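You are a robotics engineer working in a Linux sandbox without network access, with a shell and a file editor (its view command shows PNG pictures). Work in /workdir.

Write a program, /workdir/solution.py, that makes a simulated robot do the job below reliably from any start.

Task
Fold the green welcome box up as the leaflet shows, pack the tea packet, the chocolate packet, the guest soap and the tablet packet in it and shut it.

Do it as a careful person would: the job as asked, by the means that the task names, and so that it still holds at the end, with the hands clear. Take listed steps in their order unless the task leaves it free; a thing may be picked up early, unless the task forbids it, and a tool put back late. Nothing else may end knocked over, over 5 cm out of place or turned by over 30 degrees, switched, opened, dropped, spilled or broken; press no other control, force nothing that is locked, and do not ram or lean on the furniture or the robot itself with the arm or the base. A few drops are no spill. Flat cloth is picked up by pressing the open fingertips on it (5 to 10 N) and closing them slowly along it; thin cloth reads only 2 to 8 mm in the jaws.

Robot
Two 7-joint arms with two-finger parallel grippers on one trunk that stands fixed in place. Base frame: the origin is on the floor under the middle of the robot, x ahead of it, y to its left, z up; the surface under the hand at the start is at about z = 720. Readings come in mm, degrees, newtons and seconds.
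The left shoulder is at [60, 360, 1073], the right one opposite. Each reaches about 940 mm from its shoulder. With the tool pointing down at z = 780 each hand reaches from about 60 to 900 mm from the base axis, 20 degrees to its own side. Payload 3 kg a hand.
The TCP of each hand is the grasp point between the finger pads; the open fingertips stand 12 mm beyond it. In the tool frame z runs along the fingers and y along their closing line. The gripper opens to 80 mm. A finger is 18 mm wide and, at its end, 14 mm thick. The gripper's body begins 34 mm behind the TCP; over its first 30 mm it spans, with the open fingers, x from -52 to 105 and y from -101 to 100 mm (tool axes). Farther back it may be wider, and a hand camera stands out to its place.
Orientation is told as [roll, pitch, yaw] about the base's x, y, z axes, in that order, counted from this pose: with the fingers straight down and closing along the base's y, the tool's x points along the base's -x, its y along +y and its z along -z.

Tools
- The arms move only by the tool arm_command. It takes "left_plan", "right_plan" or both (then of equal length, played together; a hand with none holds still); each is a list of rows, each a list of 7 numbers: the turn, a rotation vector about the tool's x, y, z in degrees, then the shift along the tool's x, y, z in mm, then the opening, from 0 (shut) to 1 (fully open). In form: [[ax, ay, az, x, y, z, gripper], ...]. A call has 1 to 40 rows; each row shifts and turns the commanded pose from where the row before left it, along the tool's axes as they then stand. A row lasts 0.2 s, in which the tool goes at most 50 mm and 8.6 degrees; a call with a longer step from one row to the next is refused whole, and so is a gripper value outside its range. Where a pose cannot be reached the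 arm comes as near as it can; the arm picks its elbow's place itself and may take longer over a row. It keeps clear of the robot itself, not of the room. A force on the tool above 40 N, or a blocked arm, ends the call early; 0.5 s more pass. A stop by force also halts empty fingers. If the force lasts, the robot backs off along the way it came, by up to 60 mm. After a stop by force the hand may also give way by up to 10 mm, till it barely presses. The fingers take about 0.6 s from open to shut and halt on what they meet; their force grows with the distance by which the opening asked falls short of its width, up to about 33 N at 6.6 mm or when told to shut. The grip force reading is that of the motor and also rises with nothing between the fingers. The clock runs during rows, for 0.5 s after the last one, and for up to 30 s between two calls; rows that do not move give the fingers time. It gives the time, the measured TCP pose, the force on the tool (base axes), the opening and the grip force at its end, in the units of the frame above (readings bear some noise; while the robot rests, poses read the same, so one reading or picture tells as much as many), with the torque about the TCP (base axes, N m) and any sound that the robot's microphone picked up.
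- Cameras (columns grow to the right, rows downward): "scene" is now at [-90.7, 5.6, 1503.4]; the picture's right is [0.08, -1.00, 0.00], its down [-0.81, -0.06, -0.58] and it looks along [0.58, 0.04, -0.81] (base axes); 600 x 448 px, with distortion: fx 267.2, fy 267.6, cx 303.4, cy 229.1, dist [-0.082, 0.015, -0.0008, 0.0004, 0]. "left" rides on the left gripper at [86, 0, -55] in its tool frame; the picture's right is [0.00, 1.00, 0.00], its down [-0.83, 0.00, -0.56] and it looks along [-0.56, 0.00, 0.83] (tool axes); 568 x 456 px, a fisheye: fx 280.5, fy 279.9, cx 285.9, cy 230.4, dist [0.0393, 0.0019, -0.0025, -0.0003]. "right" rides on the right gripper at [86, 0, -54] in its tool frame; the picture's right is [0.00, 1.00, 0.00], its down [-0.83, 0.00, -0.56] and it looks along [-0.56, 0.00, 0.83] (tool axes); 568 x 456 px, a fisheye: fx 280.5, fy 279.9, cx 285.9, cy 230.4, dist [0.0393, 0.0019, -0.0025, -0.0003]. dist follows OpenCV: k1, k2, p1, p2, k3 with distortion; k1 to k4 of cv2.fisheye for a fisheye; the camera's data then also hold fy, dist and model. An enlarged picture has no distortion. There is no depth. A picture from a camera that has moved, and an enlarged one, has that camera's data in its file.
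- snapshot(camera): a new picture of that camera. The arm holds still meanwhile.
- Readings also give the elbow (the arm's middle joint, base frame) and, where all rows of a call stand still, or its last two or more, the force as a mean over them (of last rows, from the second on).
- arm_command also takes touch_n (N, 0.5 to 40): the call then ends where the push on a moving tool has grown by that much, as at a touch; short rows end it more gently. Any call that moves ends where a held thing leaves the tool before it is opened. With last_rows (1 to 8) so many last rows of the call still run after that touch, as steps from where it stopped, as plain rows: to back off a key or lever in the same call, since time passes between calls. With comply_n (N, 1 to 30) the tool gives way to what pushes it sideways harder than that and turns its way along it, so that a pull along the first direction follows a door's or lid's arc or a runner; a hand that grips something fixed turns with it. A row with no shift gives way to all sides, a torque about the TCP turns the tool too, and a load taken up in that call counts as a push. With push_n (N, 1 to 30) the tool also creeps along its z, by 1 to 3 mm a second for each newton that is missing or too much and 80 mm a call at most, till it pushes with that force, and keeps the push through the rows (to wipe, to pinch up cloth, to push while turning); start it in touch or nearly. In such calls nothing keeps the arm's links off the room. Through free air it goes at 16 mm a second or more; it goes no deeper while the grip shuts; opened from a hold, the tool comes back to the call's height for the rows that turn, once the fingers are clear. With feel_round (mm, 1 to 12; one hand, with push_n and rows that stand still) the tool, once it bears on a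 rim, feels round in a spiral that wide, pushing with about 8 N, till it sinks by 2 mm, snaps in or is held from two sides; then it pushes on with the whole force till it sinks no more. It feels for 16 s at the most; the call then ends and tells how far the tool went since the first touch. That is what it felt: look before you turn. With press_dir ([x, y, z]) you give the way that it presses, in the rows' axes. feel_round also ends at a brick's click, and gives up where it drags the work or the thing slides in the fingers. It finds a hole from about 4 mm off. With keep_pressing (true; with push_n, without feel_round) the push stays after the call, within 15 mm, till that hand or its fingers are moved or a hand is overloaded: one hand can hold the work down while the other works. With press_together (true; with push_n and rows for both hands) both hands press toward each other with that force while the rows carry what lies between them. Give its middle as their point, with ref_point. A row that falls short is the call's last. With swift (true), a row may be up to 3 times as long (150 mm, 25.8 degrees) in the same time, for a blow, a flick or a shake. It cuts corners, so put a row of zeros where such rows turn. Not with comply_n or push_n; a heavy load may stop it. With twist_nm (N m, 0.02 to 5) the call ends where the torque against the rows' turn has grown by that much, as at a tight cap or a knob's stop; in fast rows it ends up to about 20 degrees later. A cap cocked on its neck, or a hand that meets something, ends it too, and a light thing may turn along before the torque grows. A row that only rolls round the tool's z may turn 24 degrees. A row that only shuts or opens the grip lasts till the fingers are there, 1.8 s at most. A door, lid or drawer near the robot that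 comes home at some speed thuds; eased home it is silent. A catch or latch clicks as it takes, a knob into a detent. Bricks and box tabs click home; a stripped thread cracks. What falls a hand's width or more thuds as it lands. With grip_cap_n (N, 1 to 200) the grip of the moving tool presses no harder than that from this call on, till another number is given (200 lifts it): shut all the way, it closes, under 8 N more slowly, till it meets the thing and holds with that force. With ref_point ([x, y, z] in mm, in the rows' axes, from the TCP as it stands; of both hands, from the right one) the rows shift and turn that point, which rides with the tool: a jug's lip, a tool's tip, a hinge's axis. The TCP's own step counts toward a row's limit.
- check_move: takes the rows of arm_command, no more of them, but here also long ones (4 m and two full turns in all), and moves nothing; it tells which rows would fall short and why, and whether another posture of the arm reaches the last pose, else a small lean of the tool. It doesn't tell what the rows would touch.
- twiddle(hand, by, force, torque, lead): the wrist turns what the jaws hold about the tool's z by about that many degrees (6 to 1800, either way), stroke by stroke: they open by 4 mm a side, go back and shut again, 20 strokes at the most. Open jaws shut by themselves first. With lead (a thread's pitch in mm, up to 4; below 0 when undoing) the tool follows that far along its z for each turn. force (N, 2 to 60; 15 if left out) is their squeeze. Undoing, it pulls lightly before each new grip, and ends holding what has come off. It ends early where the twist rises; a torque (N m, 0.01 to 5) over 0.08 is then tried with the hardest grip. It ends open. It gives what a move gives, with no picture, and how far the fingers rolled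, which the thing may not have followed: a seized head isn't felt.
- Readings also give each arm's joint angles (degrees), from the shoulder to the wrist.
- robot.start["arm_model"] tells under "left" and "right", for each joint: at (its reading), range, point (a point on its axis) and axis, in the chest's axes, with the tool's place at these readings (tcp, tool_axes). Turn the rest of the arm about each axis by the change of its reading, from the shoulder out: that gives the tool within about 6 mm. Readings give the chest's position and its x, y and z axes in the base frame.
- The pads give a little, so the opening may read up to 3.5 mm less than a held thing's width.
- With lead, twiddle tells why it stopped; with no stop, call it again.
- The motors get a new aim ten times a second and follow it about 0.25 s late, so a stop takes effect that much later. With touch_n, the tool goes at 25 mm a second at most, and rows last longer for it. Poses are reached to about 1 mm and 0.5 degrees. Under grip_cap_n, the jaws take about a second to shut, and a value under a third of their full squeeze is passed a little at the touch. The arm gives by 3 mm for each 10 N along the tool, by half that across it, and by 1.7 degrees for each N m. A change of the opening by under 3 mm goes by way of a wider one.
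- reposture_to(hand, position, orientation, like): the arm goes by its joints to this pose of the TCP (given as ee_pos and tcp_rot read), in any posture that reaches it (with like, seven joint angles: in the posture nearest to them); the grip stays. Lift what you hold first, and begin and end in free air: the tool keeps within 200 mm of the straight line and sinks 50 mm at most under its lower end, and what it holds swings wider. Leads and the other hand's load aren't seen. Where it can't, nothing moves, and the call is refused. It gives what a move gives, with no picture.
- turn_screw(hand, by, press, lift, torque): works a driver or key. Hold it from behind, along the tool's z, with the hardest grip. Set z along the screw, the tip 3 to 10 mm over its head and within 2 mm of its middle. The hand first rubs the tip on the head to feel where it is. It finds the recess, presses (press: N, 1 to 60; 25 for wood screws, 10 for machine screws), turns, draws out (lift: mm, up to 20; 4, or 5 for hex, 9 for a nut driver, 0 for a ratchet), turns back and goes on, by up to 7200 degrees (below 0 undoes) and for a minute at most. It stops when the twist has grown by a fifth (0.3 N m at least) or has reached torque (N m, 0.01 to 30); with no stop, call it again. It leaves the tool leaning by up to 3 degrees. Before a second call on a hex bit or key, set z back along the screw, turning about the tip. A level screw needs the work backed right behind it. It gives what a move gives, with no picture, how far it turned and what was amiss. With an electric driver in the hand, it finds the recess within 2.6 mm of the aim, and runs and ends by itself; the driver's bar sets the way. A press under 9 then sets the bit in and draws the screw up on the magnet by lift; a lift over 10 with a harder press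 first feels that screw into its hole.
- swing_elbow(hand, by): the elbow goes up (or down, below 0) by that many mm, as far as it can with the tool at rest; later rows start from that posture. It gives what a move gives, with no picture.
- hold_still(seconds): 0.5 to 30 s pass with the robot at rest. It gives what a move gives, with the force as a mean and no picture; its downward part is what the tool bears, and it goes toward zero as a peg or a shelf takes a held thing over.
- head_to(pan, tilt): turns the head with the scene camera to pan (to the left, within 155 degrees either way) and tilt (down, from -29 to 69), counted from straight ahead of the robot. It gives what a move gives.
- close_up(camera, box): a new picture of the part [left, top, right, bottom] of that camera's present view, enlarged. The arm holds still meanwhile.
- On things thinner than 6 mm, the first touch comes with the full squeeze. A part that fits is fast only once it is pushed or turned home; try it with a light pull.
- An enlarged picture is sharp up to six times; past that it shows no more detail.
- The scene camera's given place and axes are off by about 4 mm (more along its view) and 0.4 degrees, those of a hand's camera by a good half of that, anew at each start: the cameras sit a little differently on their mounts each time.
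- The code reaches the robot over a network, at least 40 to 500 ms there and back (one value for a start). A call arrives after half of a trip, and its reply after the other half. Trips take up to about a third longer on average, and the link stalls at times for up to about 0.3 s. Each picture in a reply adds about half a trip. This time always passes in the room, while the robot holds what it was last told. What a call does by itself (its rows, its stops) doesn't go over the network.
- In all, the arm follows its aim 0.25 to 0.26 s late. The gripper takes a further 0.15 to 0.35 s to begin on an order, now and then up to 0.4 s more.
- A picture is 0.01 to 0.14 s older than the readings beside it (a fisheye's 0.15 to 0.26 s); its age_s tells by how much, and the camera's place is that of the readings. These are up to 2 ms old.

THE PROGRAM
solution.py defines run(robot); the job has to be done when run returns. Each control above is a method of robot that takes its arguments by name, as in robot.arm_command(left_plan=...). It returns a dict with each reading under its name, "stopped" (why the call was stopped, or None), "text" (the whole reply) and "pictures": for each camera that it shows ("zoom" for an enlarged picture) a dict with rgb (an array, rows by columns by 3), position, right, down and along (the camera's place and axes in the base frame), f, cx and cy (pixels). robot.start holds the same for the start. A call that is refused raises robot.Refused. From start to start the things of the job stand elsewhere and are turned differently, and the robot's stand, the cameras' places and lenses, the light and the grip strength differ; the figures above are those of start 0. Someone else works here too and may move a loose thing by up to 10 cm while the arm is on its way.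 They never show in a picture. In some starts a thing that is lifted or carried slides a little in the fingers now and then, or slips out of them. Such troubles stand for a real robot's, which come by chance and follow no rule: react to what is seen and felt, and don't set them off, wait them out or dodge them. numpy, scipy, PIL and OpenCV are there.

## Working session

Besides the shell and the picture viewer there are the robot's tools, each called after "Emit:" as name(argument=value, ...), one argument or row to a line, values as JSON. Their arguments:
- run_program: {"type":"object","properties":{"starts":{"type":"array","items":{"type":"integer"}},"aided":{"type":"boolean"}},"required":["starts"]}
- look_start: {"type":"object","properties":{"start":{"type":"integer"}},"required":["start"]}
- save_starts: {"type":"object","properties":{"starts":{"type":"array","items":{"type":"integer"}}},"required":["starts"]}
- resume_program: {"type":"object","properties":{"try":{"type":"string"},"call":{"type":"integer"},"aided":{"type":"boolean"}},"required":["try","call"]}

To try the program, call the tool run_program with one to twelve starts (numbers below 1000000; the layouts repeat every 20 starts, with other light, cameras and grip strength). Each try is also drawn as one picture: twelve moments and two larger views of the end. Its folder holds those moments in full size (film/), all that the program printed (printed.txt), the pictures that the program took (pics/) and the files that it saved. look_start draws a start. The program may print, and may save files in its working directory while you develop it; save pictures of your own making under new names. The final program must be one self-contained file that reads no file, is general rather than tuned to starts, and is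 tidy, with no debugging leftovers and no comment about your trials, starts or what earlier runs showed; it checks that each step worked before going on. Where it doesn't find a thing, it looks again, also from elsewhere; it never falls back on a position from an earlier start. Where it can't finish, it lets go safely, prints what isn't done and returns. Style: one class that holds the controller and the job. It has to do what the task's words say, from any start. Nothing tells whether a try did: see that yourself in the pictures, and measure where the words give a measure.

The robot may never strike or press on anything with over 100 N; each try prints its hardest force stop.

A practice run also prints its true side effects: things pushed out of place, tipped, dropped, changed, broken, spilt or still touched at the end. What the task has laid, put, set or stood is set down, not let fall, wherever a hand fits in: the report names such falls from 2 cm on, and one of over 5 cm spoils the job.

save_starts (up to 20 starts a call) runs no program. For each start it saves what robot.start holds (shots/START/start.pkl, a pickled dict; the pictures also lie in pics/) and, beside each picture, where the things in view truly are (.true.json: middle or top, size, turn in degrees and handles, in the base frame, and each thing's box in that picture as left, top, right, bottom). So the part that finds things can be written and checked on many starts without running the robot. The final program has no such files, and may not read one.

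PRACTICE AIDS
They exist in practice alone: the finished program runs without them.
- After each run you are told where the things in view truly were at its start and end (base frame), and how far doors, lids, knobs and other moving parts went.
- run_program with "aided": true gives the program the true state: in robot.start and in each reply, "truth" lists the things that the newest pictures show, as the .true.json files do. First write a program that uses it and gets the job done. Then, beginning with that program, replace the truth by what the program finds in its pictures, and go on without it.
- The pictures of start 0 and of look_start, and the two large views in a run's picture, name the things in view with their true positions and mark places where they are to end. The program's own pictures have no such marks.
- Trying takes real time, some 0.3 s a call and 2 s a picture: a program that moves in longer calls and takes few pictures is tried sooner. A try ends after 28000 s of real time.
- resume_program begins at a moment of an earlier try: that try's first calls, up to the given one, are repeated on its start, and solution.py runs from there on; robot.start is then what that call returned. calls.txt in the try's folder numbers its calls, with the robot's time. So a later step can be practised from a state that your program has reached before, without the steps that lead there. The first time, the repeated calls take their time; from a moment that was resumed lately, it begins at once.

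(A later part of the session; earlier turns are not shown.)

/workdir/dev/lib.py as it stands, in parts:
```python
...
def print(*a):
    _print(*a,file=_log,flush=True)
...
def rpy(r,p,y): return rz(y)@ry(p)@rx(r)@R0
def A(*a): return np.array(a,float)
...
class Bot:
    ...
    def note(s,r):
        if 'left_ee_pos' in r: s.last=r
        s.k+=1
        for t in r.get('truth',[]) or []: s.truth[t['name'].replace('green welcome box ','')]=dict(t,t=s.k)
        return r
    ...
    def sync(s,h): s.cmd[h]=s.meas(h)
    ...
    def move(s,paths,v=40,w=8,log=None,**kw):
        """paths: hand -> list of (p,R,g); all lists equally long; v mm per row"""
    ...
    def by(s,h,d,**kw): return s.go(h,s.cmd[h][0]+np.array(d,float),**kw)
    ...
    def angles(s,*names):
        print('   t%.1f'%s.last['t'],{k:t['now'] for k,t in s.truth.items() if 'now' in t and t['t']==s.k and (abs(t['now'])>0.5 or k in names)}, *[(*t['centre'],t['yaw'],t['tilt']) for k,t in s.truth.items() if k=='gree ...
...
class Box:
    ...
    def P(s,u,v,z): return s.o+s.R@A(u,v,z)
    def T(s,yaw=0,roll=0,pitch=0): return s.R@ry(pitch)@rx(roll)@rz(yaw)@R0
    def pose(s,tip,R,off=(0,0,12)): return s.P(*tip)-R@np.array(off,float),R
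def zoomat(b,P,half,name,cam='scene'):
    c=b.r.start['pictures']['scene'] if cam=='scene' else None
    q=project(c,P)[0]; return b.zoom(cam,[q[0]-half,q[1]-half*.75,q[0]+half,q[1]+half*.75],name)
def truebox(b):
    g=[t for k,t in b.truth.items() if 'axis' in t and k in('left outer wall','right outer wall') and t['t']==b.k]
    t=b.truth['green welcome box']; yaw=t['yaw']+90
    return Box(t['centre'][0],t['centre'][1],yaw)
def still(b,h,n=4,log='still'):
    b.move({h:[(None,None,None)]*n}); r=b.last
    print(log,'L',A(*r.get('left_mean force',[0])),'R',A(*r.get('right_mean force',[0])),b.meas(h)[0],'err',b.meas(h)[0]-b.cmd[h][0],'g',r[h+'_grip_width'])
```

```bash
cd /workdir; ls; ls dev; cat dev/lib.py; cat dev/mk.sh dev/last.sh; cat dev/sheet.py
```

```text
__pycache__
all.png
dev
pics
runs
shots
solution.py
start0
e1.py
e2.py
e3.py
e4.py
e5.py
e6.py
e7.py
geo.py
last.sh
lib.py
mk.sh
poses.npy
rect.npy
rect.py
sheet.py
import numpy as np, pickle, cv2
from PIL import Image
from scipy.spatial.transform import Rotation as Rot, Slerp
np.set_printoptions(precision=1,suppress=True,linewidth=200)
_log=open('log.txt','w') if __name__!='lib' else None
_print=print
def print(*a):
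    _print(*a,file=_log,flush=True)
R0=np.diag([-1.,1,-1])
def rx(a): return Rot.from_euler('x',a,degrees=True).as_matrix()
def ry(a): return Rot.from_euler('y',a,degrees=True).as_matrix()
def rz(a): return Rot.from_euler('z',a,degrees=True).as_matrix()
def rpy(r,p,y): return rz(y)@ry(p)@rx(r)@R0
def A(*a): return np.array(a,float)
L,Rr='left','right'
class Bot:
    def __init__(s,robot):
        s.r=robot; s.last=robot.start; s.cmd={}; s.g={}; s.n=0; s.k=0; s.truth={}
        for h in (L,Rr):
            s.sync(h); s.g[h]=min(1,max(0,s.last[h+'_grip_width']/80))
            if s.g[h]<.02: s.g[h]=0
        s.note(robot.start)
    def note(s,r):
        if 'left_ee_pos' in r: s.last=r
        s.k+=1
        for t in r.get('truth',[]) or []: s.truth[t['name'].replace('green welcome box ','')]=dict(t,t=s.k)
        return r
    def meas(s,h): return np.array(s.last[h+'_ee_pos'],float), rpy(*s.last[h+'_tcp_rot'])
    def sync(s,h): s.cmd[h]=s.meas(h)
    def F(s,h): return np.array(s.last[h+'_force'])
    def move(s,paths,v=40,w=8,log=None,**kw):
        """paths: hand -> list of (p,R,g); all lists equally long; v mm per row"""
        rows={h:[] for h in paths}; cur={h:s.cmd[h]+(s.g[h],) for h in paths}; poses={h:[] for h in paths}
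        for k in range(max(len(p) for p in paths.values())):
            n=1; tg={}
            for h in paths:
                p,R,g=paths[h][min(k,len(paths[h])-1)]
                p0,Ra,g0=cur[h]
                p=p0 if p is None else np.array(p,float); R=Ra if R is None else R; g=g0 if g is None else g
                tg[h]=(p,R,g)
                n=max(n,int(np.ceil(np.linalg.norm(p-p0)/v-1e-6)),int(np.ceil(np.degrees(Rot.from_matrix(Ra.T@R).magnitude())/w-1e-6)))
            for h in paths:
                p0,Ra,g0=cur[h]; p,R,g=tg[h]; rv=Rot.from_matrix(Ra.T@R).as_rotvec()/n
                Rk=Ra
                for i in range(n):
                    rows[h].append([float(x) for x in (*np.degrees(rv),*(Rk.T@(p-p0)/n),g0+(g-g0)*(i+1)/n)])
                    rows[h][-1][6]=min(1.,max(0.,rows[h][-1][6]))
                    Rk=Rk@Rot.from_rotvec(rv).as_matrix(); poses[h].append((p0+(p-p0)*(i+1)/n,Rk))
                cur[h]=tg[h]
        N=len(next(iter(rows.values())))
        for i in range(0,N,40):
            r=s.note(s.r.arm_command(**{h+'_plan':rows[h][i:i+40] for h in paths},**kw))
            for h in paths:
                j=min(N,i+40)-1; s.cmd[h]=poses[h][j]; s.g[h]=rows[h][j][6]
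            if r['stopped'] or 'push_n' in kw or 'comply_n' in kw:
                for h in paths: s.sync(h)
            if r['stopped']: break
        extra=[l for l in r['text'].split('\n') if not l.startswith(('t:','left_','right_','chest','head pan','left joints','right joints'))]
        if log is not None or extra or r['stopped']:
            print('t%.1f'%r['t'],log or '',*[f"{h[0]} {s.meas(h)[0]} err{s.meas(h)[0]-s.cmd[h][0]} {np.degrees(Rot.from_matrix(s.cmd[h][1].T@s.meas(h)[1]).magnitude()):.1f}d F{s.F(h)} g{r[h+'_grip_width']}" for h in paths],(r['stopped'] or '')[:60],*[e[:200] for e in extra if e!=r['stopped']])
        return r
    def go(s,h,p=None,R=None,g=None,**kw): return s.move({h:[(p,R,g)]},**kw)
    def by(s,h,d,**kw): return s.go(h,s.cmd[h][0]+np.array(d,float),**kw)
    def keep(s,r,key,name):
        s.n+=1; p=r['pictures'][key]
        pickle.dump(dict(p,truth=r.get('truth')),open(f'{s.n:02d}_{name}.pkl','wb')); Image.fromarray(p['rgb']).save(f'{s.n:02d}_{name}.png'); return p
    def snap(s,cam,name): return s.keep(s.note(s.r.snapshot(camera=cam)),cam,name)
    def zoom(s,cam,box,name): return s.keep(s.note(s.r.close_up(camera=cam,box=[int(b) for b in box])),'zoom',name)
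    def angles(s,*names):
        print('   t%.1f'%s.last['t'],{k:t['now'] for k,t in s.truth.items() if 'now' in t and t['t']==s.k and (abs(t['now'])>0.5 or k in names)}, *[(*t['centre'],t['yaw'],t['tilt']) for k,t in s.truth.items() if k=='green welcome box' and t['t']==s.k])
def project(c,P):
    P=np.atleast_2d(P)-c['position']; x=P@c['right']; y=P@c['down']; z=P@c['along']
    m=c.get('model')
    if m=='fisheye':
        r=np.hypot(x,y); th=np.arctan2(r,z); k=c['dist']; d=th*(1+k[0]*th**2+k[1]*th**4+k[2]*th**6+k[3]*th**8)/np.maximum(r,1e-9); x,y=x*d,y*d
    else:
        x,y=x/z,y/z
        if m=='radial':
            k1,k2,p1,p2,k3=c['dist']; r2=x*x+y*y; d=1+k1*r2+k2*r2**2+k3*r2**3
            x,y=x*d+2*p1*x*y+p2*(r2+2*x*x),y*d+p1*(r2+2*y*y)+2*p2*x*y
    return np.c_[c['f']*x+c['cx'],c.get('fy',c['f'])*y+c['cy']]
def lookat(campos,target,up=(0,0,1)):
    """tool pose whose camera stands at campos and looks at target"""
    al=np.array(target,float)-campos; al/=np.linalg.norm(al)
    dn=np.array(up,float); dn=dn-al*(dn@al); dn/=np.linalg.norm(dn); rt=np.cross(dn,al)
    C=np.array([[0,1,0],[-.8269,0,-.5625],[-.5625,0,.8269]]).T
    R=np.c_[rt,dn,al]@C.T; R=Rot.from_matrix(R).as_matrix()
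    return np.array(campos,float)-R@A(86,0,-55),R

class Box:
    def __init__(s,x,y,yaw): s.o=A(x,y,720); s.R=rz(yaw); s.yaw=yaw
    def P(s,u,v,z): return s.o+s.R@A(u,v,z)
    def T(s,yaw=0,roll=0,pitch=0): return s.R@ry(pitch)@rx(roll)@rz(yaw)@R0
    def pose(s,tip,R,off=(0,0,12)): return s.P(*tip)-R@np.array(off,float),R
def zoomat(b,P,half,name,cam='scene'):
    c=b.r.start['pictures']['scene'] if cam=='scene' else None
    q=project(c,P)[0]; return b.zoom(cam,[q[0]-half,q[1]-half*.75,q[0]+half,q[1]+half*.75],name)
def truebox(b):
    g=[t for k,t in b.truth.items() if 'axis' in t and k in('left outer wall','right outer wall') and t['t']==b.k]
    t=b.truth['green welcome box']; yaw=t['yaw']+90
    return Box(t['centre'][0],t['centre'][1],yaw)
def still(b,h,n=4,log='still'):
    b.move({h:[(None,None,None)]*n}); r=b.last
    print(log,'L',A(*r.get('left_mean force',[0])),'R',A(*r.get('right_mean force',[0])),b.meas(h)[0],'err',b.meas(h)[0]-b.cmd[h][0],'g',r[h+'_grip_width'])
#!/bin/bash
cd /workdir/dev; cat lib.py "$@" > ../solution.py; python3 -m py_compile ../solution.py
#!/bin/bash
d=$(ls -d /workdir/runs/* | tail -1); cat $d/log.txt | cut -c1-330
import sys,glob,os
from PIL import Image,ImageDraw
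d=sys.argv[1]
if not os.path.isdir(d): d=sorted(glob.glob('/workdir/runs/*'))[-1] if d=='-' else glob.glob(f'/workdir/runs/{int(d):03d}_*')[0]
cols=int(sys.argv[2]) if len(sys.argv)>2 else 3
fs=sorted(glob.glob(d+'/[0-9]*_*.png'),key=lambda f:int(os.path.basename(f).split('_')[0]))
if len(sys.argv)>3:
    a=sys.argv[3]
    if '-' in a: lo,hi=map(int,a.split('-')); fs=[f for f in fs if lo<=int(os.path.basename(f).split('_')[0])<=hi]
    else: fs=[f for f in fs if any(k in os.path.basename(f) for k in a.split(','))]
w=min(600,int(sys.argv[4]) if len(sys.argv)>4 else 1600//cols); h=w*3//4
W=Image.new('RGB',(cols*w,h*((len(fs)+cols-1)//cols)))
for i,f in enumerate(fs):
    im=Image.open(f); im.thumbnail((w,h),Image.LANCZOS); ImageDraw.Draw(im).text((3,3),os.path.basename(f)[:-4],fill=(255,0,0),font_size=15); W.paste(im,(i%cols*w,i//cols*h))
W.save('/workdir/all.png'); print(d,len(fs))
```

```bash
cd /workdir/dev; cat e6.py; echo ------; cat e7.py
```

```text
import time
def run(robot):
    t0=time.time()
    b=Bot(robot); B=Box(365,24.7,1.45)
    Z=lambda n:(zoomat(b,B.P(0,0,20),75,n))
    TL=B.T(yaw=-90,roll=-20)
    b.go(L,*B.pose((20,75,60),TL),g=.6)
    b.go(L,*B.pose((20,75,12),TL)); b.by(L,[0,0,-15],v=2,touch_n=3); b.move({L:[(None,None,None)]*4},push_n=28,keep_pressing=True,log='press',press_dir=list(TL.T@A(0,0,-1)))
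    v=-55; ang=lambda:b.truth['front wall']['now']
    for name,T,off,g,N in [('in',B.T(90,pitch=-3),(0,40,12),1,7),('out',B.T(90),(0,-14,12),0,7),('x',B.T(0),(-9,0,12),0,7),('in',B.T(90,pitch=-3),(0,40,12),1,11)]:
        print('---',name,N)
        b.go(Rr,*B.pose((-120,v,50),T,off),g=g)
        b.go(Rr,*B.pose((-120,v,6),T,off)); b.by(Rr,[0,0,-15],v=2,touch_n=2)
        b.by(Rr,B.R@A(5,0,0.2),v=2)
        pd=list(T.T@B.R@A(1,0,0))
        b.move({Rr:[(None,None,None)]*8},push_n=N,press_dir=pd,log='push')
        for k in range(10):
            b.move({Rr:[(b.cmd[Rr][0]+A(0,0,1.5+.2*k),None,None)]+[(None,None,None)]*3},v=1,push_n=N,press_dir=pd)
            print(b.meas(Rr)[0],A(*b.last['right_mean force']),ang(),'edge z %.1f'%(58*np.sin(np.radians(ang()))))
            if b.last['right_mean force'][0]>-1: break
        b.angles()
        if ang()>12: break
        b.by(Rr,[-10,0,20])
    else: return
    print('real',time.time()-t0,b.last['t'])
    for a in (45,60,90,110,130):
        arc=[B.pose((-55.5-42*np.cos(t)-3*np.sin(t),v,3+42*np.sin(t)-3*np.cos(t)),T,off)+(None,) for t in np.radians(np.linspace(20,a,(a-20)//10+1))]
        b.move({Rr:arc},v=8); still(b,Rr,8,f'to{a}'); b.angles(); still(b,Rr,12); b.angles()
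        b.move({Rr:arc[::-1]},v=8); b.angles(); b.note(robot.hold_still(seconds=5)); b.angles()
    b.note(robot.hold_still(seconds=30)); b.angles();Z('end')
    print('real',time.time()-t0,b.last['t'])
------
import time
S=(None,None,None)
sin=lambda a:np.sin(np.radians(a)); cos=lambda a:np.cos(np.radians(a))
def run(robot):
    t0=time.time()
    b=Bot(robot); B=Box(365.04,24.62,1.42)
    Z=lambda n:(zoomat(b,B.P(0,0,20),75,n))
    TL=B.T(pitch=33); T=B.T(-90,roll=25); off=(-9,14,12); v=-45
    b.move({L:[B.pose((15,48,60),TL)+(.9,),B.pose((15,48,14),TL)+(.9,)],Rr:[B.pose((-70,-100,120),T,off)+(0,),B.pose((-121,v,8),T,off)+(0,)]},log='go')
    print(b.last['left_joint angles'],b.last['right_joint angles'])
    b.by(L,[0,0,-15],v=4,touch_n=3); b.move({L:[S]*3},push_n=28,keep_pressing=True,log='press',press_dir=list(TL.T@A(0,0,-1)))
    b.by(Rr,[0,0,-15],v=4,touch_n=2)
    pd=list(T.T@B.R@A(1,0,0))
    b.move({Rr:[S]*6},push_n=6,press_dir=pd,log='push')
    p0=b.cmd[Rr][0].copy()
    b.move({Rr:[(p0+B.R@A(58.5*(1-cos(a)),0,58.5*sin(a)),None,None) for a in np.arange(2,33,2)]},push_n=6,press_dir=pd,log='lift'); b.angles()
    b.move({Rr:[(b.cmd[Rr][0]+B.R@A(-10,0,-12),None,None),B.pose((-122,v,8),T,off)+(None,),S,S]},v=15,log='re'); b.angles(); b.sync(Rr)
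    if b.truth['front wall']['now']<6: Z('fail'); return
    def pt(a):
        if a<=90: return B.pose((-56.5-58.5*cos(a)-1.5*sin(a),v,1.5+58.5*sin(a)-14),T,off)+(None,)
        return B.pose((-56.5-44*cos(a)-1.5*sin(a),v,1.5+44*sin(a)-1.5*cos(a)-3),T,off)+(None,)
    a0=18
    for a,wait in ((60,0),(90,0),(90,10),(107,0)):
        b.move({Rr:[pt(t) for t in np.arange(a0,a+.1,(a-a0)/np.ceil((a-a0)/8))]},v=10,log=''); still(b,Rr,6,f'to{a}'); b.angles()
        if wait: b.note(robot.hold_still(seconds=wait)); still(b,Rr,6); b.angles()
        a0=a-40
        b.move({Rr:[pt(t) for t in np.arange(a,a0-1,-10)]},v=10); b.angles()
    b.note(robot.hold_still(seconds=3)); b.angles(); Z('wall')
    # right front ear
    b.move({Rr:[B.pose((-110,v,70),T,off)+(0,),B.pose((-85,-135,70),T)+(None,),B.pose((-85,-135,30),T)+(None,)]})
    def ear(a): 
        c=A(-56.5,-95)+36*A(sin(a),-cos(a))+(1.5+9*abs(sin(a))+14*abs(cos(a)))*A(-cos(a),-sin(a))
        return B.pose((*c,30),T)+(None,)
    a0=0
    for a in (60,90,110):
        b.move({Rr:[ear(t) for t in np.arange(a0,a+1,10)]},v=12); still(b,Rr,6,f'ear{a}'); b.angles(); a0=a-40
        b.move({Rr:[ear(t) for t in np.arange(a,a0-1,-10)]},v=12); b.angles()
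    b.by(Rr,[0,-100,100]); Z('end')
    print('real',time.time()-t0,b.last['t'])
```

View /workdir/start0/pics/000_scene.png

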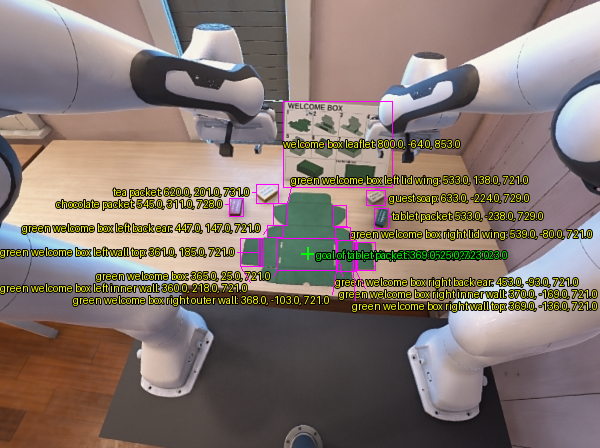

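```bash
cd /workdir/dev; cat > e8.py <<'EOF'
import time
S=(None,None,None)
sin=lambda a:np.sin(np.radians(a)); cos=lambda a:np.cos(np.radians(a))
def run(robot):
    t0=time.time()
    b=Bot(robot); B=Box(365.04,24.62,1.42)
    Z=lambda n:(zoomat(b,B.P(0,0,20),75,n))
    TL=B.T(yaw=-90,roll=-20); T=B.T(90); off=(0,-14,12); v=-55
    b.move({L:[B.pose((20,75,60),TL)+(.6,),B.pose((20,75,12),TL)+(.6,)],Rr:[B.pose((-70,-70,120),T,off)+(0,),B.pose((-121,v,8),T,off)+(0,)]},log='go')
    print(b.last['left_joint angles'],b.last['right_joint angles'])
    b.by(L,[0,0,-15],v=4,touch_n=3); b.move({L:[S]*3},push_n=28,keep_pressing=True,log='press',press_dir=list(TL.T@A(0,0,-1)))
    b.by(Rr,[0,0,-15],v=3,touch_n=2)
    b.by(Rr,B.R@A(5,0,0.2),v=2)
    pd=list(T.T@B.R@A(1,0,0))
    b.move({Rr:[S]*6},push_n=7,press_dir=pd,log='push')
    p0=b.cmd[Rr][0].copy()
    b.move({Rr:[(p0+B.R@A(58.5*(1-cos(a)),0,58.5*sin(a)),None,None) for a in np.arange(1.5,33,1.5)]},push_n=7,press_dir=pd,log='lift'); b.angles()
    b.move({Rr:[(b.cmd[Rr][0]+B.R@A(-10,0,-12),None,None),B.pose((-122,v,3),T,off)+(None,),S,S]},v=15,log='re'); b.angles(); b.sync(Rr)
    if b.truth['front wall']['now']<6: Z('fail'); return
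    b.move({Rr:[B.pose((-116,v,1),T,off)+(None,),S]},v=5)
    def pt(a):
        if a<=90: return B.pose((-56.5-58.5*cos(a)-1.5*sin(a),v,max(1,1.5+58.5*sin(a)-14)),T,off)+(None,)
        return B.pose((-56.5-44*cos(a)-1.5*sin(a),v,1.5+44*sin(a)-1.5*cos(a)),T,off)+(None,)
    a0=12
    for a,wait in ((60,0),(90,0),(90,10),(107,0),(120,0)):
        b.move({Rr:[pt(t) for t in np.arange(a0,a+.1,(a-a0)/np.ceil((a-a0)/6))]},v=8,log=''); still(b,Rr,6,f'to{a}'); b.angles()
        if wait: b.note(robot.hold_still(seconds=wait)); still(b,Rr,6); b.angles()
        a0=a-44
        b.move({Rr:[pt(t) for t in np.arange(a,a0-1,-11)]},v=10); b.angles()
    b.note(robot.hold_still(seconds=3)); b.angles(); Z('wall')
    print('real',time.time()-t0,b.last['t'])
EOF
./mk.sh e8.py
```

```text
(no output)
```

Emit:
run_program(
  starts=[0],
  aided=true,
)

```text
start 0: the program ran to its end; ended at 18 s after 9 calls; force stops 1, the hardest at 40 N; side effects: wb box is still touched; picture: runs/016_start0/film.png
truly, at the start (base frame, mm): green welcome box middle [365.0, 25.0, 721.0], turned -89.0 degrees; tea packet middle [620.0, 201.0, 731.0], turned 140.0 degrees; green welcome box inside top [369.0, 25.0, 723.0], turned -89.0 degrees; chocolate packet middle [545.0, 311.0, 728.0], turned -176.0 degrees; guest soap middle [633.0, -224.0, 729.0], turned -53.0 degrees; tablet packet middle [533.0, -238.0, 729.0], turned 161.0 degrees; green welcome box right lid wing middle [539.0, -80.0, 721.0], turned to 0.0 degrees (shut 90.0, open 0.0); green welcome box right back ear middle [453.0, -93.0, 721.0], turned to 0.0 degrees (shut 90.0, open 0.0); welcome box leaflet middle [800.0, -64.0, 853.0], turned -91.0 degrees; green welcome box right inner wall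 middle [370.0, -169.0, 721.0], turned to 0.0 degrees (shut 90.0, open 0.0); green welcome box left back ear middle [447.0, 147.0, 721.0], turned to 0.0 degrees (shut 90.0, open 0.0); green welcome box right wall top middle [369.0, -136.0, 721.0], turned to 0.0 degrees (shut 90.0, open 0.0); green welcome box left lid wing middle [533.0, 138.0, 721.0], turned to 0.0 degrees (shut 90.0, open 0.0); green welcome box left inner wall middle [360.0, 218.0, 721.0], turned to 0.0 degrees (shut 90.0, open 0.0); green welcome box left wall top middle [361.0, 185.0, 721.0], turned to 0.0 degrees (shut 90.0, open 0.0); green welcome box right outer wall middle [368.0, -103.0, 721.0], turned to -0.0 degrees (shut 90.0, open 0.0)
truly, at the end (base frame, mm): green welcome box middle [367.0, 24.0, 721.0], turned -87.0 degrees; tea packet middle [620.0, 201.0, 731.0], turned 140.0 degrees; green welcome box inside top [371.0, 24.0, 723.0], turned -87.0 degrees; chocolate packet middle [545.0, 311.0, 728.0], turned -176.0 degrees; guest soap middle [633.0, -224.0, 729.0], turned -53.0 degrees; tablet packet middle [533.0, -238.0, 729.0], turned 161.0 degrees; green welcome box left outer wall middle [361.0, 152.0, 722.0], turned to 0.7 degrees (shut 90.0, open 0.0); green welcome box front wall middle [281.0, 20.0, 722.0], turned to 0.0 degrees (shut 90.0, open 0.0); green welcome box left back ear middle [446.0, 148.0, 722.0], turned to 1.4 degrees (shut 90.0, open 0.0); green welcome box left wall top middle [360.0, 185.0, 722.0], turned to -0.0 degrees (shut 90.0, open 0.0); green welcome box right front ear middle [288.0, -99.0, 722.0], turned to 0.1 degrees (shut 90.0, open 0.0); green welcome box back wall middle [453.0, 28.0, 722.0], turned to 0.0 degrees (shut 90.0, open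 0.0); green welcome box left front ear middle [277.0, 140.0, 722.0], turned to 0.5 degrees (shut 90.0, open 0.0); green welcome box left inner wall middle [358.0, 217.0, 723.0], turned to -0.0 degrees (shut 90.0, open 0.0); green welcome box left lid wing middle [533.0, 140.0, 722.0], turned to 1.4 degrees (shut 90.0, open 0.0); green welcome box right outer wall middle [372.0, -104.0, 722.0], turned to 0.1 degrees (shut 90.0, open 0.0)
truly, parts that move: green welcome box right lid wing turns from 90 (shut) to 0 (open) degrees: 0 at the start, 0 to 0 on the way, 0 at the end; green welcome box right back ear turns from 90 (shut) to 0 (open) degrees: 0 at the start, 0 to 0 on the way, 0 at the end; green welcome box right inner wall turns from 90 (shut) to 0 (open) degrees: 0 at the start, 0 to 0 on the way, 0 at the end; green welcome box left back ear turns from 90 (shut) to 0 (open) degrees: 0 at the start, 0 to 1.4 on the way, 1.4 at the end; green welcome box right wall top turns from 90 (shut) to 0 (open) degrees: 0 at the start, 0 to 0 on the way, 0 at the end; green welcome box left lid wing turns from 90 (shut) to 0 (open) degrees: 0 at the start, 0 to 1.4 on the way, 1.4 at the end; green welcome box left inner wall turns from 90 (shut) to 0 (open) degrees: 0 at the start, 0 to 0 on the way, -0 at the end; green welcome box left wall top turns from 90 (shut) to 0 (open) degrees: 0 at the start, 0 to 0 on the way, -0 at the end
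```

```bash
cd /workdir/dev; ./last.sh
```

```text
t3.8 go l [381.9 104.3 742.4] err[-1.2  0.1 -0.9] 0.4d F[0.  0.7 0.1] g48.0 r [231.6 -34.7 742.2] err[ 0.2 -1.   2.2] 0.1d F[ 0.1 -0.3  0.4] g0.0 
[28.3, 27.0, 14.3, 141.5, 101.1, 8.5, -148.3] [53.3, 23.0, 1.8, 156.0, -30.0, 1.1, -6.4]
t5.2  l [382.8 104.5 737.6] err[0. 0. 0.] 0.0d F[-0.5  0.2  2.2] g48.2 stopped in row 4 (left hand): the force on the tool changed 
t6.4 press l [382.7 104.5 737.2] err[0. 0. 0.] 0.0d F[-0.6 -0.5 27.3] g47.8 
t8.1  r [231.3 -35.3 732.3] err[0. 0. 0.] 0.0d F[ 0.  -1.5  1.9] g0.0 stopped in row 5 (right hand): the force on the tool changed
t11.2 push r [238.7 -35.8 732.9] err[0. 0. 0.] 0.0d F[-6.  -1.1  3.7] g0.0 
t15.6 lift r [245.1 -36.3 755.6] err[0. 0. 0.] 0.0d F[ 0.2  0.3 -0.3] g0.0 stopped in row 19 (left hand): the force on the tool passed  stops so far: 1, the hardest at 40 N
   t15.6 {'left back ear': 1.4, 'left lid wing': 1.4, 'left outer wall': 0.7} (367.0, 24.0, 721.0, -87.0, 0)
t17.2 re r [230.8 -34.  735. ] err[ 0.4 -0.3  0. ] 0.2d F[-0.1  0.4  1.2] g0.0  stops so far: 1, the hardest at 40 N
   t17.2 {'left back ear': 1.4, 'left lid wing': 1.4, 'left outer wall': 0.7} (367.0, 24.0, 721.0, -87.0, 0)
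```

```bash
cd /workdir; python3 -c "
import pickle,json,numpy as np
s=pickle.load(open('shots/0/start.pkl','rb'))
print([k for k in s])
m=s['arm_model']
for h in m:
    print(h)
    x=m[h]
    if isinstance(x,dict):
        for k,v in x.items():
            if isinstance(v,list) and isinstance(v[0],dict):
                for j in v: print('  ',j)
            else: print('  ',k,v)
for i in range(20):
    s=pickle.load(open(f'shots/{i}/start.pkl','rb')); print(i,s['chest position'],s['left_ee_pos'],s['right_ee_pos'],s['head pan, tilt'],np.round(np.load('dev/poses.npy')[i]))
"; ls shots/0 shots/0/pics; ls runs/016_start0
```

```text
['stopped', 'text', 't', 'left_ee_pos', 'left_tcp_rot', 'left_force', 'left_wrist_torque', 'left_grip_width', 'left_finger_force', 'left_joint angles', 'left_elbow', 'right_ee_pos', 'right_tcp_rot', 'right_force', 'right_wrist_torque', 'right_grip_width', 'right_finger_force', 'right_joint angles', 'right_elbow', 'chest position', 'chest axes', 'head pan, tilt', 'pictures', 'arm_model']
left
   at [10.1, -17.53, 8.56, 139.33, 3.03, 58.05, 16.67]
   range [[-164.0, 164.0], [-99.0, 99.0], [-164.0, 164.0], [6.0, 174.0], [-164.0, 164.0], [-33.0, 179.0], [-209.0, 119.0]]
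   point [[60.0, 360.0, 0.0], [60.0, 360.0, 0.0], [-33.7, 376.7, 301.3], [40.8, 351.0, 325.9], [393.4, 240.8, 192.6], [393.4, 240.8, 192.6], [477.7, 215.6, 85.6]]
   axis [[0.0, 0.0, -1.0], [0.1754, 0.9845, 0.0], [0.2965, -0.0528, -0.9536], [0.3132, 0.9486, 0.0448], [-0.8129, 0.2434, 0.5292], [0.2868, 0.958, -0.0001], [0.0001, 0.0001, 1.0]]
   slides [False, False, False, False, False, False, False]
   tcp [477.7, 215.6, -14.4]
   tool_axes [[-1.0, -0.0001, 0.0001], [-0.0001, 1.0, -0.0001], [-0.0001, -0.0001, -1.0]]
right
   at [9.59, 2.8, 4.83, 128.25, -0.32, 48.95, 14.62]
   range [[-164.0, 164.0], [-99.0, 99.0], [-164.0, 164.0], [6.0, 174.0], [-164.0, 164.0], [-33.0, 179.0], [-209.0, 119.0]]
   point [[60.0, -360.0, 0.0], [60.0, -360.0, 0.0], [75.2, -357.4, 315.6], [155.0, -336.9, 311.6], [487.8, -250.6, 121.7], [487.8, -250.6, 121.7], [573.0, -228.4, 14.7]]
   axis [[0.0, 0.0, 1.0], [-0.1665, 0.986, 0.0], [0.0482, 0.0081, 0.9988], [-0.2489, 0.9685, 0.0041], [0.7298, 0.1904, -0.6566], [-0.2524, 0.9676, 0.0], [0.0001, 0.0, -1.0]]
   slides [False, False, False, False, False, False, False]
   tcp [573.0, -228.4, -85.3]
   tool_axes [[-1.0, 0.0, -0.0001], [0.0, 1.0, 0.0], [0.0001, 0.0, -1.0]]
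0 [0.1, 0.0, 1073.0] [477.6, 215.4, 1058.6] [573.0, -228.4, 987.8] [4.3, 54.4] [365.  25.   1.]
1 [0.1, 0.0, 1072.8] [552.1, 281.8, 958.1] [561.1, -121.9, 1003.8] [-0.3, 55.2] [361.  70. -24.]
2 [-0.1, 0.1, 1073.0] [462.3, 286.1, 1022.4] [630.5, -138.4, 1036.2] [5.2, 54.0] [381.  96. -16.]
3 [-0.1, 0.1, 1073.0] [485.0, 195.3, 969.8] [565.9, -176.6, 986.3] [-1.8, 51.8] [447.  24.  84.]
4 [0.2, 0.1, 1073.2] [553.6, 163.9, 957.3] [471.2, -225.3, 977.2] [-5.6, 51.4] [476. -33.  -2.]
5 [0.0, 0.0, 1073.1] [469.2, 263.9, 1054.2] [539.5, -146.6, 1049.7] [2.1, 50.7] [442.  71.  15.]
6 [0.1, -0.2, 1073.1] [594.3, 275.7, 962.0] [660.2, -196.7, 1004.1] [3.2, 51.6] [438.  25.  -7.]
7 [-0.0, -0.1, 1073.1] [525.8, 347.6, 983.1] [513.0, -152.8, 986.5] [4.7, 48.7] [641.  92. 182.]
8 [-0.0, 0.1, 1072.9] [593.6, 177.2, 972.6] [611.1, -243.8, 1011.0] [0.7, 53.0] [393. -62.  23.]
9 [-0.1, 0.1, 1073.0] [678.7, 135.2, 1053.6] [561.9, -292.4, 1043.9] [3.8, 53.9] [434. -92.   4.]
10 [-0.0, -0.0, 1072.9] [554.7, 345.8, 954.3] [534.0, -85.5, 1020.1] [4.9, 53.5] [415. 107.  15.]
11 [0.1, -0.1, 1073.1] [591.8, 282.2, 1012.0] [566.3, -176.2, 983.9] [0.0, 52.1] [442.  59.  21.]
12 [-0.2, 0.0, 1072.9] [509.4, 277.9, 1015.3] [519.6, -141.0, 1010.8] [2.3, 48.7] [517.  94. -89.]
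13 [-0.1, -0.1, 1072.8] [544.5, 186.2, 1046.2] [527.4, -262.7, 1029.6] [1.8, 49.8] [448. -17.  23.]
14 [-0.1, 0.0, 1073.0] [587.0, 250.9, 1054.1] [644.4, -221.7, 970.0] [-2.7, 50.5] [552.  18. 234.]
15 [0.0, -0.1, 1073.1] [430.6, 296.1, 1003.9] [493.3, -148.5, 977.8] [7.7, 53.5] [410.  65. -26.]
16 [-0.0, -0.1, 1072.9] [556.7, 307.3, 1042.0] [654.0, -219.5, 976.2] [8.4, 51.5] [407. 154. -28.]
17 [-0.0, 0.1, 1073.1] [544.4, 183.6, 953.1] [514.0, -236.9, 981.0] [-6.2, 51.9] [399. -21. -35.]
18 [-0.0, 0.3, 1073.1] [447.6, 290.4, 1017.6] [505.1, -144.6, 1002.8] [9.9, 50.0] [479.  52. 238.]
19 [0.1, -0.1, 1073.0] [499.2, 153.3, 958.8] [503.3, -324.5, 955.8] [-4.5, 52.7] [388. -46. -24.]
shots/0:
pics
start.pkl

shots/0/pics:
000_left.json
000_left.png
000_left.true.json
000_right.json
000_right.png
000_right.true.json
000_scene.json
000_scene.png
000_scene.true.json
01_fail.pkl
01_fail.png
calls.txt
film
film.png
log.txt
pics
printed.txt
solution.py
```

```bash
cd /workdir/dev; cat > common.py <<'EOF'
import time
S=(None,None,None)
sin=lambda a:np.sin(np.radians(a)); cos=lambda a:np.cos(np.radians(a))
def steps(a,b,d): return np.linspace(a,b,int(np.ceil(abs(b-a)/d))+1)[1:]
def hold(b,h,B,tip,T,off,n=25,g=1):
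    b.move({h:[B.pose((tip[0],tip[1],9),T,off)+(g,)]})
    b.by(h,[0,0,-12],v=4,touch_n=3); b.move({h:[S]*3},push_n=n,keep_pressing=True,log='press',press_dir=list(T.T@A(0,0,-1)))
def joints(b): print('   J',b.last['left_joint angles'],b.last['right_joint angles'])
EOF
cat > e9.py <<'EOF'
def run(robot):
    t0=time.time()
    b=Bot(robot); B=Box(365.04,24.62,1.42)
    Z=lambda n:(zoomat(b,B.P(0,0,20),75,n))
    TL=B.T(yaw=-180,pitch=15); oL=(9,0,12); T=B.T(0,pitch=1); off=(-9,0,12)
    b.move({L:[(A(470,150,950),rpy(0,0,-90),1),B.pose((10,0,60),TL,oL)+(1,)],Rr:[(A(450,-200,950),None,.5),(A(330,-200,900),None,.5)]},log='go'); joints(b)
    hold(b,L,B,(10,0),TL,oL,n=10)
    for d in ([25,-25,0],):
        b.move({L:[(b.cmd[L][0]+A(*d),None,None)]},v=8,push_n=10,press_dir=list(TL.T@A(0,0,-1)),log='drag'); b.angles()
    b.move({L:[S]*3},push_n=25,keep_pressing=True,log='press',press_dir=list(TL.T@A(0,0,-1))); b.angles()
    B=truebox(b); B=Box(B.o[0],B.o[1],B.yaw); print(B.o,B.yaw); T=B.T(0,pitch=1)
    b.move({Rr:[B.pose((-121,-60,100),T,off)+(.5,),B.pose((-121,0,30),T,off)+(.5,),B.pose((-121,0,7),T,off)+(.5,)]},log='go'); joints(b)
    b.by(Rr,[0,0,-15],v=3,touch_n=2)
    b.by(Rr,B.R@A(3,0,0.2),v=2)
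    pd=list(T.T@B.R@A(1,0,0))
    b.move({Rr:[S]*6},push_n=10,press_dir=pd,log='push')
    p0=b.cmd[Rr][0].copy()
    b.move({Rr:[(p0+B.R@A(58.5*(1-cos(a)),0,58.5*sin(a)),None,None) for a in steps(0,34,2)]},push_n=10,press_dir=pd,log='lift'); b.angles()
    b.move({Rr:[(b.cmd[Rr][0]+B.R@A(-10,0,-12),None,None),B.pose((-122,0,3),T,off)+(None,),S,S]},v=15,log='re'); b.angles(); b.sync(Rr)
    if b.truth['front wall']['now']<6: Z('fail'); return
    b.move({Rr:[B.pose((-116,0,2),T,off)+(None,),S]},v=5)
    def pt(a):
        al=np.interp(a,[35,70],[0,25]); Ta=B.T(0,pitch=-al)
        w=lambda r:A(-56.5-r*cos(a)-1.5*sin(a),0,1.5+r*sin(a)-1.5*cos(a))
        tip=w(45) if a>90-al else w(58.5)+13.5*A(sin(al),0,-cos(al))
        tip[2]=max(tip[2],2)
        return B.pose(tip,Ta,off)+(None,)
    a0=14
    for a,wait in ((60,0),(90,8),(107,0)):
        b.move({Rr:[pt(t) for t in steps(a0,a,6)]},v=8,log=''); still(b,Rr,6,f'to{a}'); b.angles()
        if wait: b.note(robot.hold_still(seconds=wait)); still(b,Rr,6); b.angles()
        a0=a-35
        b.move({Rr:[pt(t) for t in steps(a,a0,11)]},v=10); b.angles()
    b.note(robot.hold_still(seconds=3)); b.angles(); Z('wall'); joints(b)
    print('real',time.time()-t0,b.last['t'])
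EOF
./mk.sh common.py e9.py
```

```text
(no output)
```

Emit:
run_program(
  starts=[0],
  aided=true,
)

```text
start 0: the program ran to its end; ended at 18 s after 13 calls; force stops 1, the hardest at 40 N; side effects: wb box is still touched; picture: runs/017_start0/film.png
truly, at the start (base frame, mm): green welcome box middle [365.0, 25.0, 721.0], turned -89.0 degrees; tea packet middle [620.0, 201.0, 731.0], turned 140.0 degrees; green welcome box inside top [369.0, 25.0, 723.0], turned -89.0 degrees; chocolate packet middle [545.0, 311.0, 728.0], turned -176.0 degrees; guest soap middle [633.0, -224.0, 729.0], turned -53.0 degrees; tablet packet middle [533.0, -238.0, 729.0], turned 161.0 degrees; green welcome box right lid wing middle [539.0, -80.0, 721.0], turned to 0.0 degrees (shut 90.0, open 0.0); green welcome box right back ear middle [453.0, -93.0, 721.0], turned to 0.0 degrees (shut 90.0, open 0.0); welcome box leaflet middle [800.0, -64.0, 853.0], turned -91.0 degrees; green welcome box right inner wall middle [370.0, -169.0, 721.0], turned to 0.0 degrees (shut 90.0, open 0.0); green welcome box left back ear middle [447.0, 147.0, 721.0], turned to 0.0 degrees (shut 90.0, open 0.0); green welcome box right wall top middle [369.0, -136.0, 721.0], turned to 0.0 degrees (shut 90.0, open 0.0); green welcome box left lid wing middle [533.0, 138.0, 721.0], turned to 0.0 degrees (shut 90.0, open 0.0); green welcome box left inner wall middle [360.0, 218.0, 721.0], turned to 0.0 degrees (shut 90.0, open 0.0); green welcome box left wall top middle [361.0, 185.0, 721.0], turned to 0.0 degrees (shut 90.0, open 0.0); green welcome box right outer wall middle [368.0, -103.0, 721.0], turned to -0.0 degrees (shut 90.0, open 0.0)
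truly, at the end (base frame, mm): green welcome box middle [369.0, 21.0, 721.0], turned -88.0 degrees; tea packet middle [620.0, 201.0, 731.0], turned 140.0 degrees; green welcome box inside top [373.0, 21.0, 723.0], turned -88.0 degrees; chocolate packet middle [545.0, 311.0, 728.0], turned -176.0 degrees; guest soap middle [633.0, -224.0, 729.0], turned -53.0 degrees; tablet packet middle [533.0, -238.0, 729.0], turned 161.0 degrees; green welcome box back wall middle [455.0, 23.0, 721.0], turned to 0.0 degrees (shut 90.0, open 0.0); green welcome box front wall middle [284.0, 18.0, 722.0], turned to 0.0 degrees (shut 90.0, open 0.0); green welcome box right outer wall middle [373.0, -107.0, 721.0], turned to 0.0 degrees (shut 90.0, open 0.0); green welcome box right front ear middle [288.0, -101.0, 722.0], turned to 0.0 degrees (shut 90.0, open 0.0); green welcome box left outer wall middle [366.0, 149.0, 722.0], turned to 0.0 degrees (shut 90.0, open 0.0); green welcome box right back ear middle [457.0, -97.0, 722.0], turned to 0.0 degrees (shut 90.0, open 0.0); green welcome box left back ear middle [451.0, 143.0, 722.0], turned to 0.0 degrees (shut 90.0, open 0.0); green welcome box right wall top middle [374.0, -140.0, 722.0], turned to -0.0 degrees (shut 90.0, open 0.0); green welcome box left front ear middle [281.0, 138.0, 722.0], turned to 0.0 degrees (shut 90.0, open 0.0); green welcome box right inner wall middle [375.0, -172.0, 722.0], turned to -0.0 degrees (shut 90.0, open 0.0)
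truly, parts that move: green welcome box right lid wing turns from 90 (shut) to 0 (open) degrees: 0 at the start, 0 to 0 on the way, 0 at the end; green welcome box right back ear turns from 90 (shut) to 0 (open) degrees: 0 at the start, 0 to 0 on the way, 0 at the end; green welcome box right inner wall turns from 90 (shut) to 0 (open) degrees: 0 at the start, 0 to 0 on the way, -0 at the end; green welcome box left back ear turns from 90 (shut) to 0 (open) degrees: 0 at the start, 0 to 0 on the way, 0 at the end; green welcome box right wall top turns from 90 (shut) to 0 (open) degrees: 0 at the start, 0 to 0 on the way, -0 at the end; green welcome box left lid wing turns from 90 (shut) to 0 (open) degrees: 0 at the start, 0 to 0 on the way, 0 at the end; green welcome box left inner wall turns from 90 (shut) to 0 (open) degrees: 0 at the start, 0 to 0 on the way, 0 at the end; green welcome box left wall top turns from 90 (shut) to 0 (open) degrees: 0 at the start, 0 to 0 on the way, 0 at the end
```

```bash
cd /workdir/dev; ./last.sh
```

```text
t5.4 go l [370.4  26.4 793.5] err[ 0.9  1.7 -0.4] 0.3d F[0.1 1.  0.2] g79.9 r [ 331.3 -200.9  900. ] err[ 1.3 -0.9  0. ] 0.2d F[-0.1  0.1 -0.4] g40.1 
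   J [24.8, 22.1, 18.7, 137.5, 6.6, 32.6, -141.8] [20.1, -21.6, 12.8, 170.9, 9.4, 30.7, 24.2]
t7.8  l [369.   26.  737.3] err[0. 0. 0.] 0.0d F[-1.1  0.2  0.2] g79.9 stopped in row 3 (left hand): the force on the tool changed 
t9.0 press l [369.   26.  737.1] err[0. 0. 0.] 0.0d F[-2.5  2.6  8.6] g79.9 
t10.2 drag l [375.6  19.5 737.2] err[0. 0. 0.] 0.0d F[1.1 0.  0.4] g79.8 stopped in row 3 (left hand): the force on the tool passed i stops so far: 1, the hardest at 40 N
   t10.2 {} (369.0, 21.0, 721.0, -88.0, 0)
t11.5 press l [375.6  19.4 736.7] err[0. 0. 0.] 0.0d F[-9.   6.9 25.7] g79.8  stops so far: 1, the hardest at 40 N
   t11.5 {} (369.0, 21.0, 721.0, -88.0, 0)
[369.  21. 720.] 2.0
t12.6 go r [ 300.  -145.6  875.8] err[  60.7 -162.1  136.6] 1.6d F[0.3 0.8 0.3] g40.1  right hand out of reach, approached as far as the arm can: row 2 (row 2: the arm would meet the other arm; short by 9.0 mm and 0.0 degrees) stops so far: 1, the hardest at 40 N
   J [27.7, 32.0, 15.6, 133.5, 4.3, 26.5, -141.0] [25.2, -14.8, 19.8, 169.6, 12.1, 25.6, 32.9]
t14.2  r [ 300.2 -145.8  861.4] err[  60.9 -162.3  137.2] 1.4d F[ 0.   0.4 -0.6] g40.1  stops so far: 1, the hardest at 40 N
t15.2  r [ 301.6 -146.2  861.7] err[  59.3 -162.8  137.3] 1.4d F[ 0.1 -1.1  0.7] g40.1  stops so far: 1, the hardest at 40 N
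t16.1 push r [ 301.6 -146.2  861.6] err[0. 0. 0.] 0.0d F[-0.2 -0.3 -0.2] g40.1  right hand out of reach, approached as far as the arm can: row 1 (row 1: the arm would meet the robot's body; short by 0.0 mm and 0.0 degrees) stops so far: 1, the hardest at 40 N
t16.9 lift r [ 301.6 -146.2  861.6] err[0. 0. 0.] 0.0d F[-0.3  0.7 -0.3] g40.1  right hand out of reach, approached as far as the arm can: row 1 (row 1: the arm would meet the robot's body; short by 2.0 mm and 0.0 degrees) stops so far: 1, the hardest at 40 N
   t16.9 {} (369.0, 21.0, 721.0, -88.0, 0)
t18.1 re r [ 289.5 -140.3  845.5] err[  51.2 -156.7  110.3] 1.5d F[0.3 0.3 0.2] g40.1  right hand out of reach, approached as far as the arm can: row 3 (row 3: the arm would meet the other arm; short by 7.0 mm and 0.0 degrees) stops so far: 1, the hardest at 40 N
   t18.1 {} (369.0, 21.0, 721.0, -88.0, 0)
```

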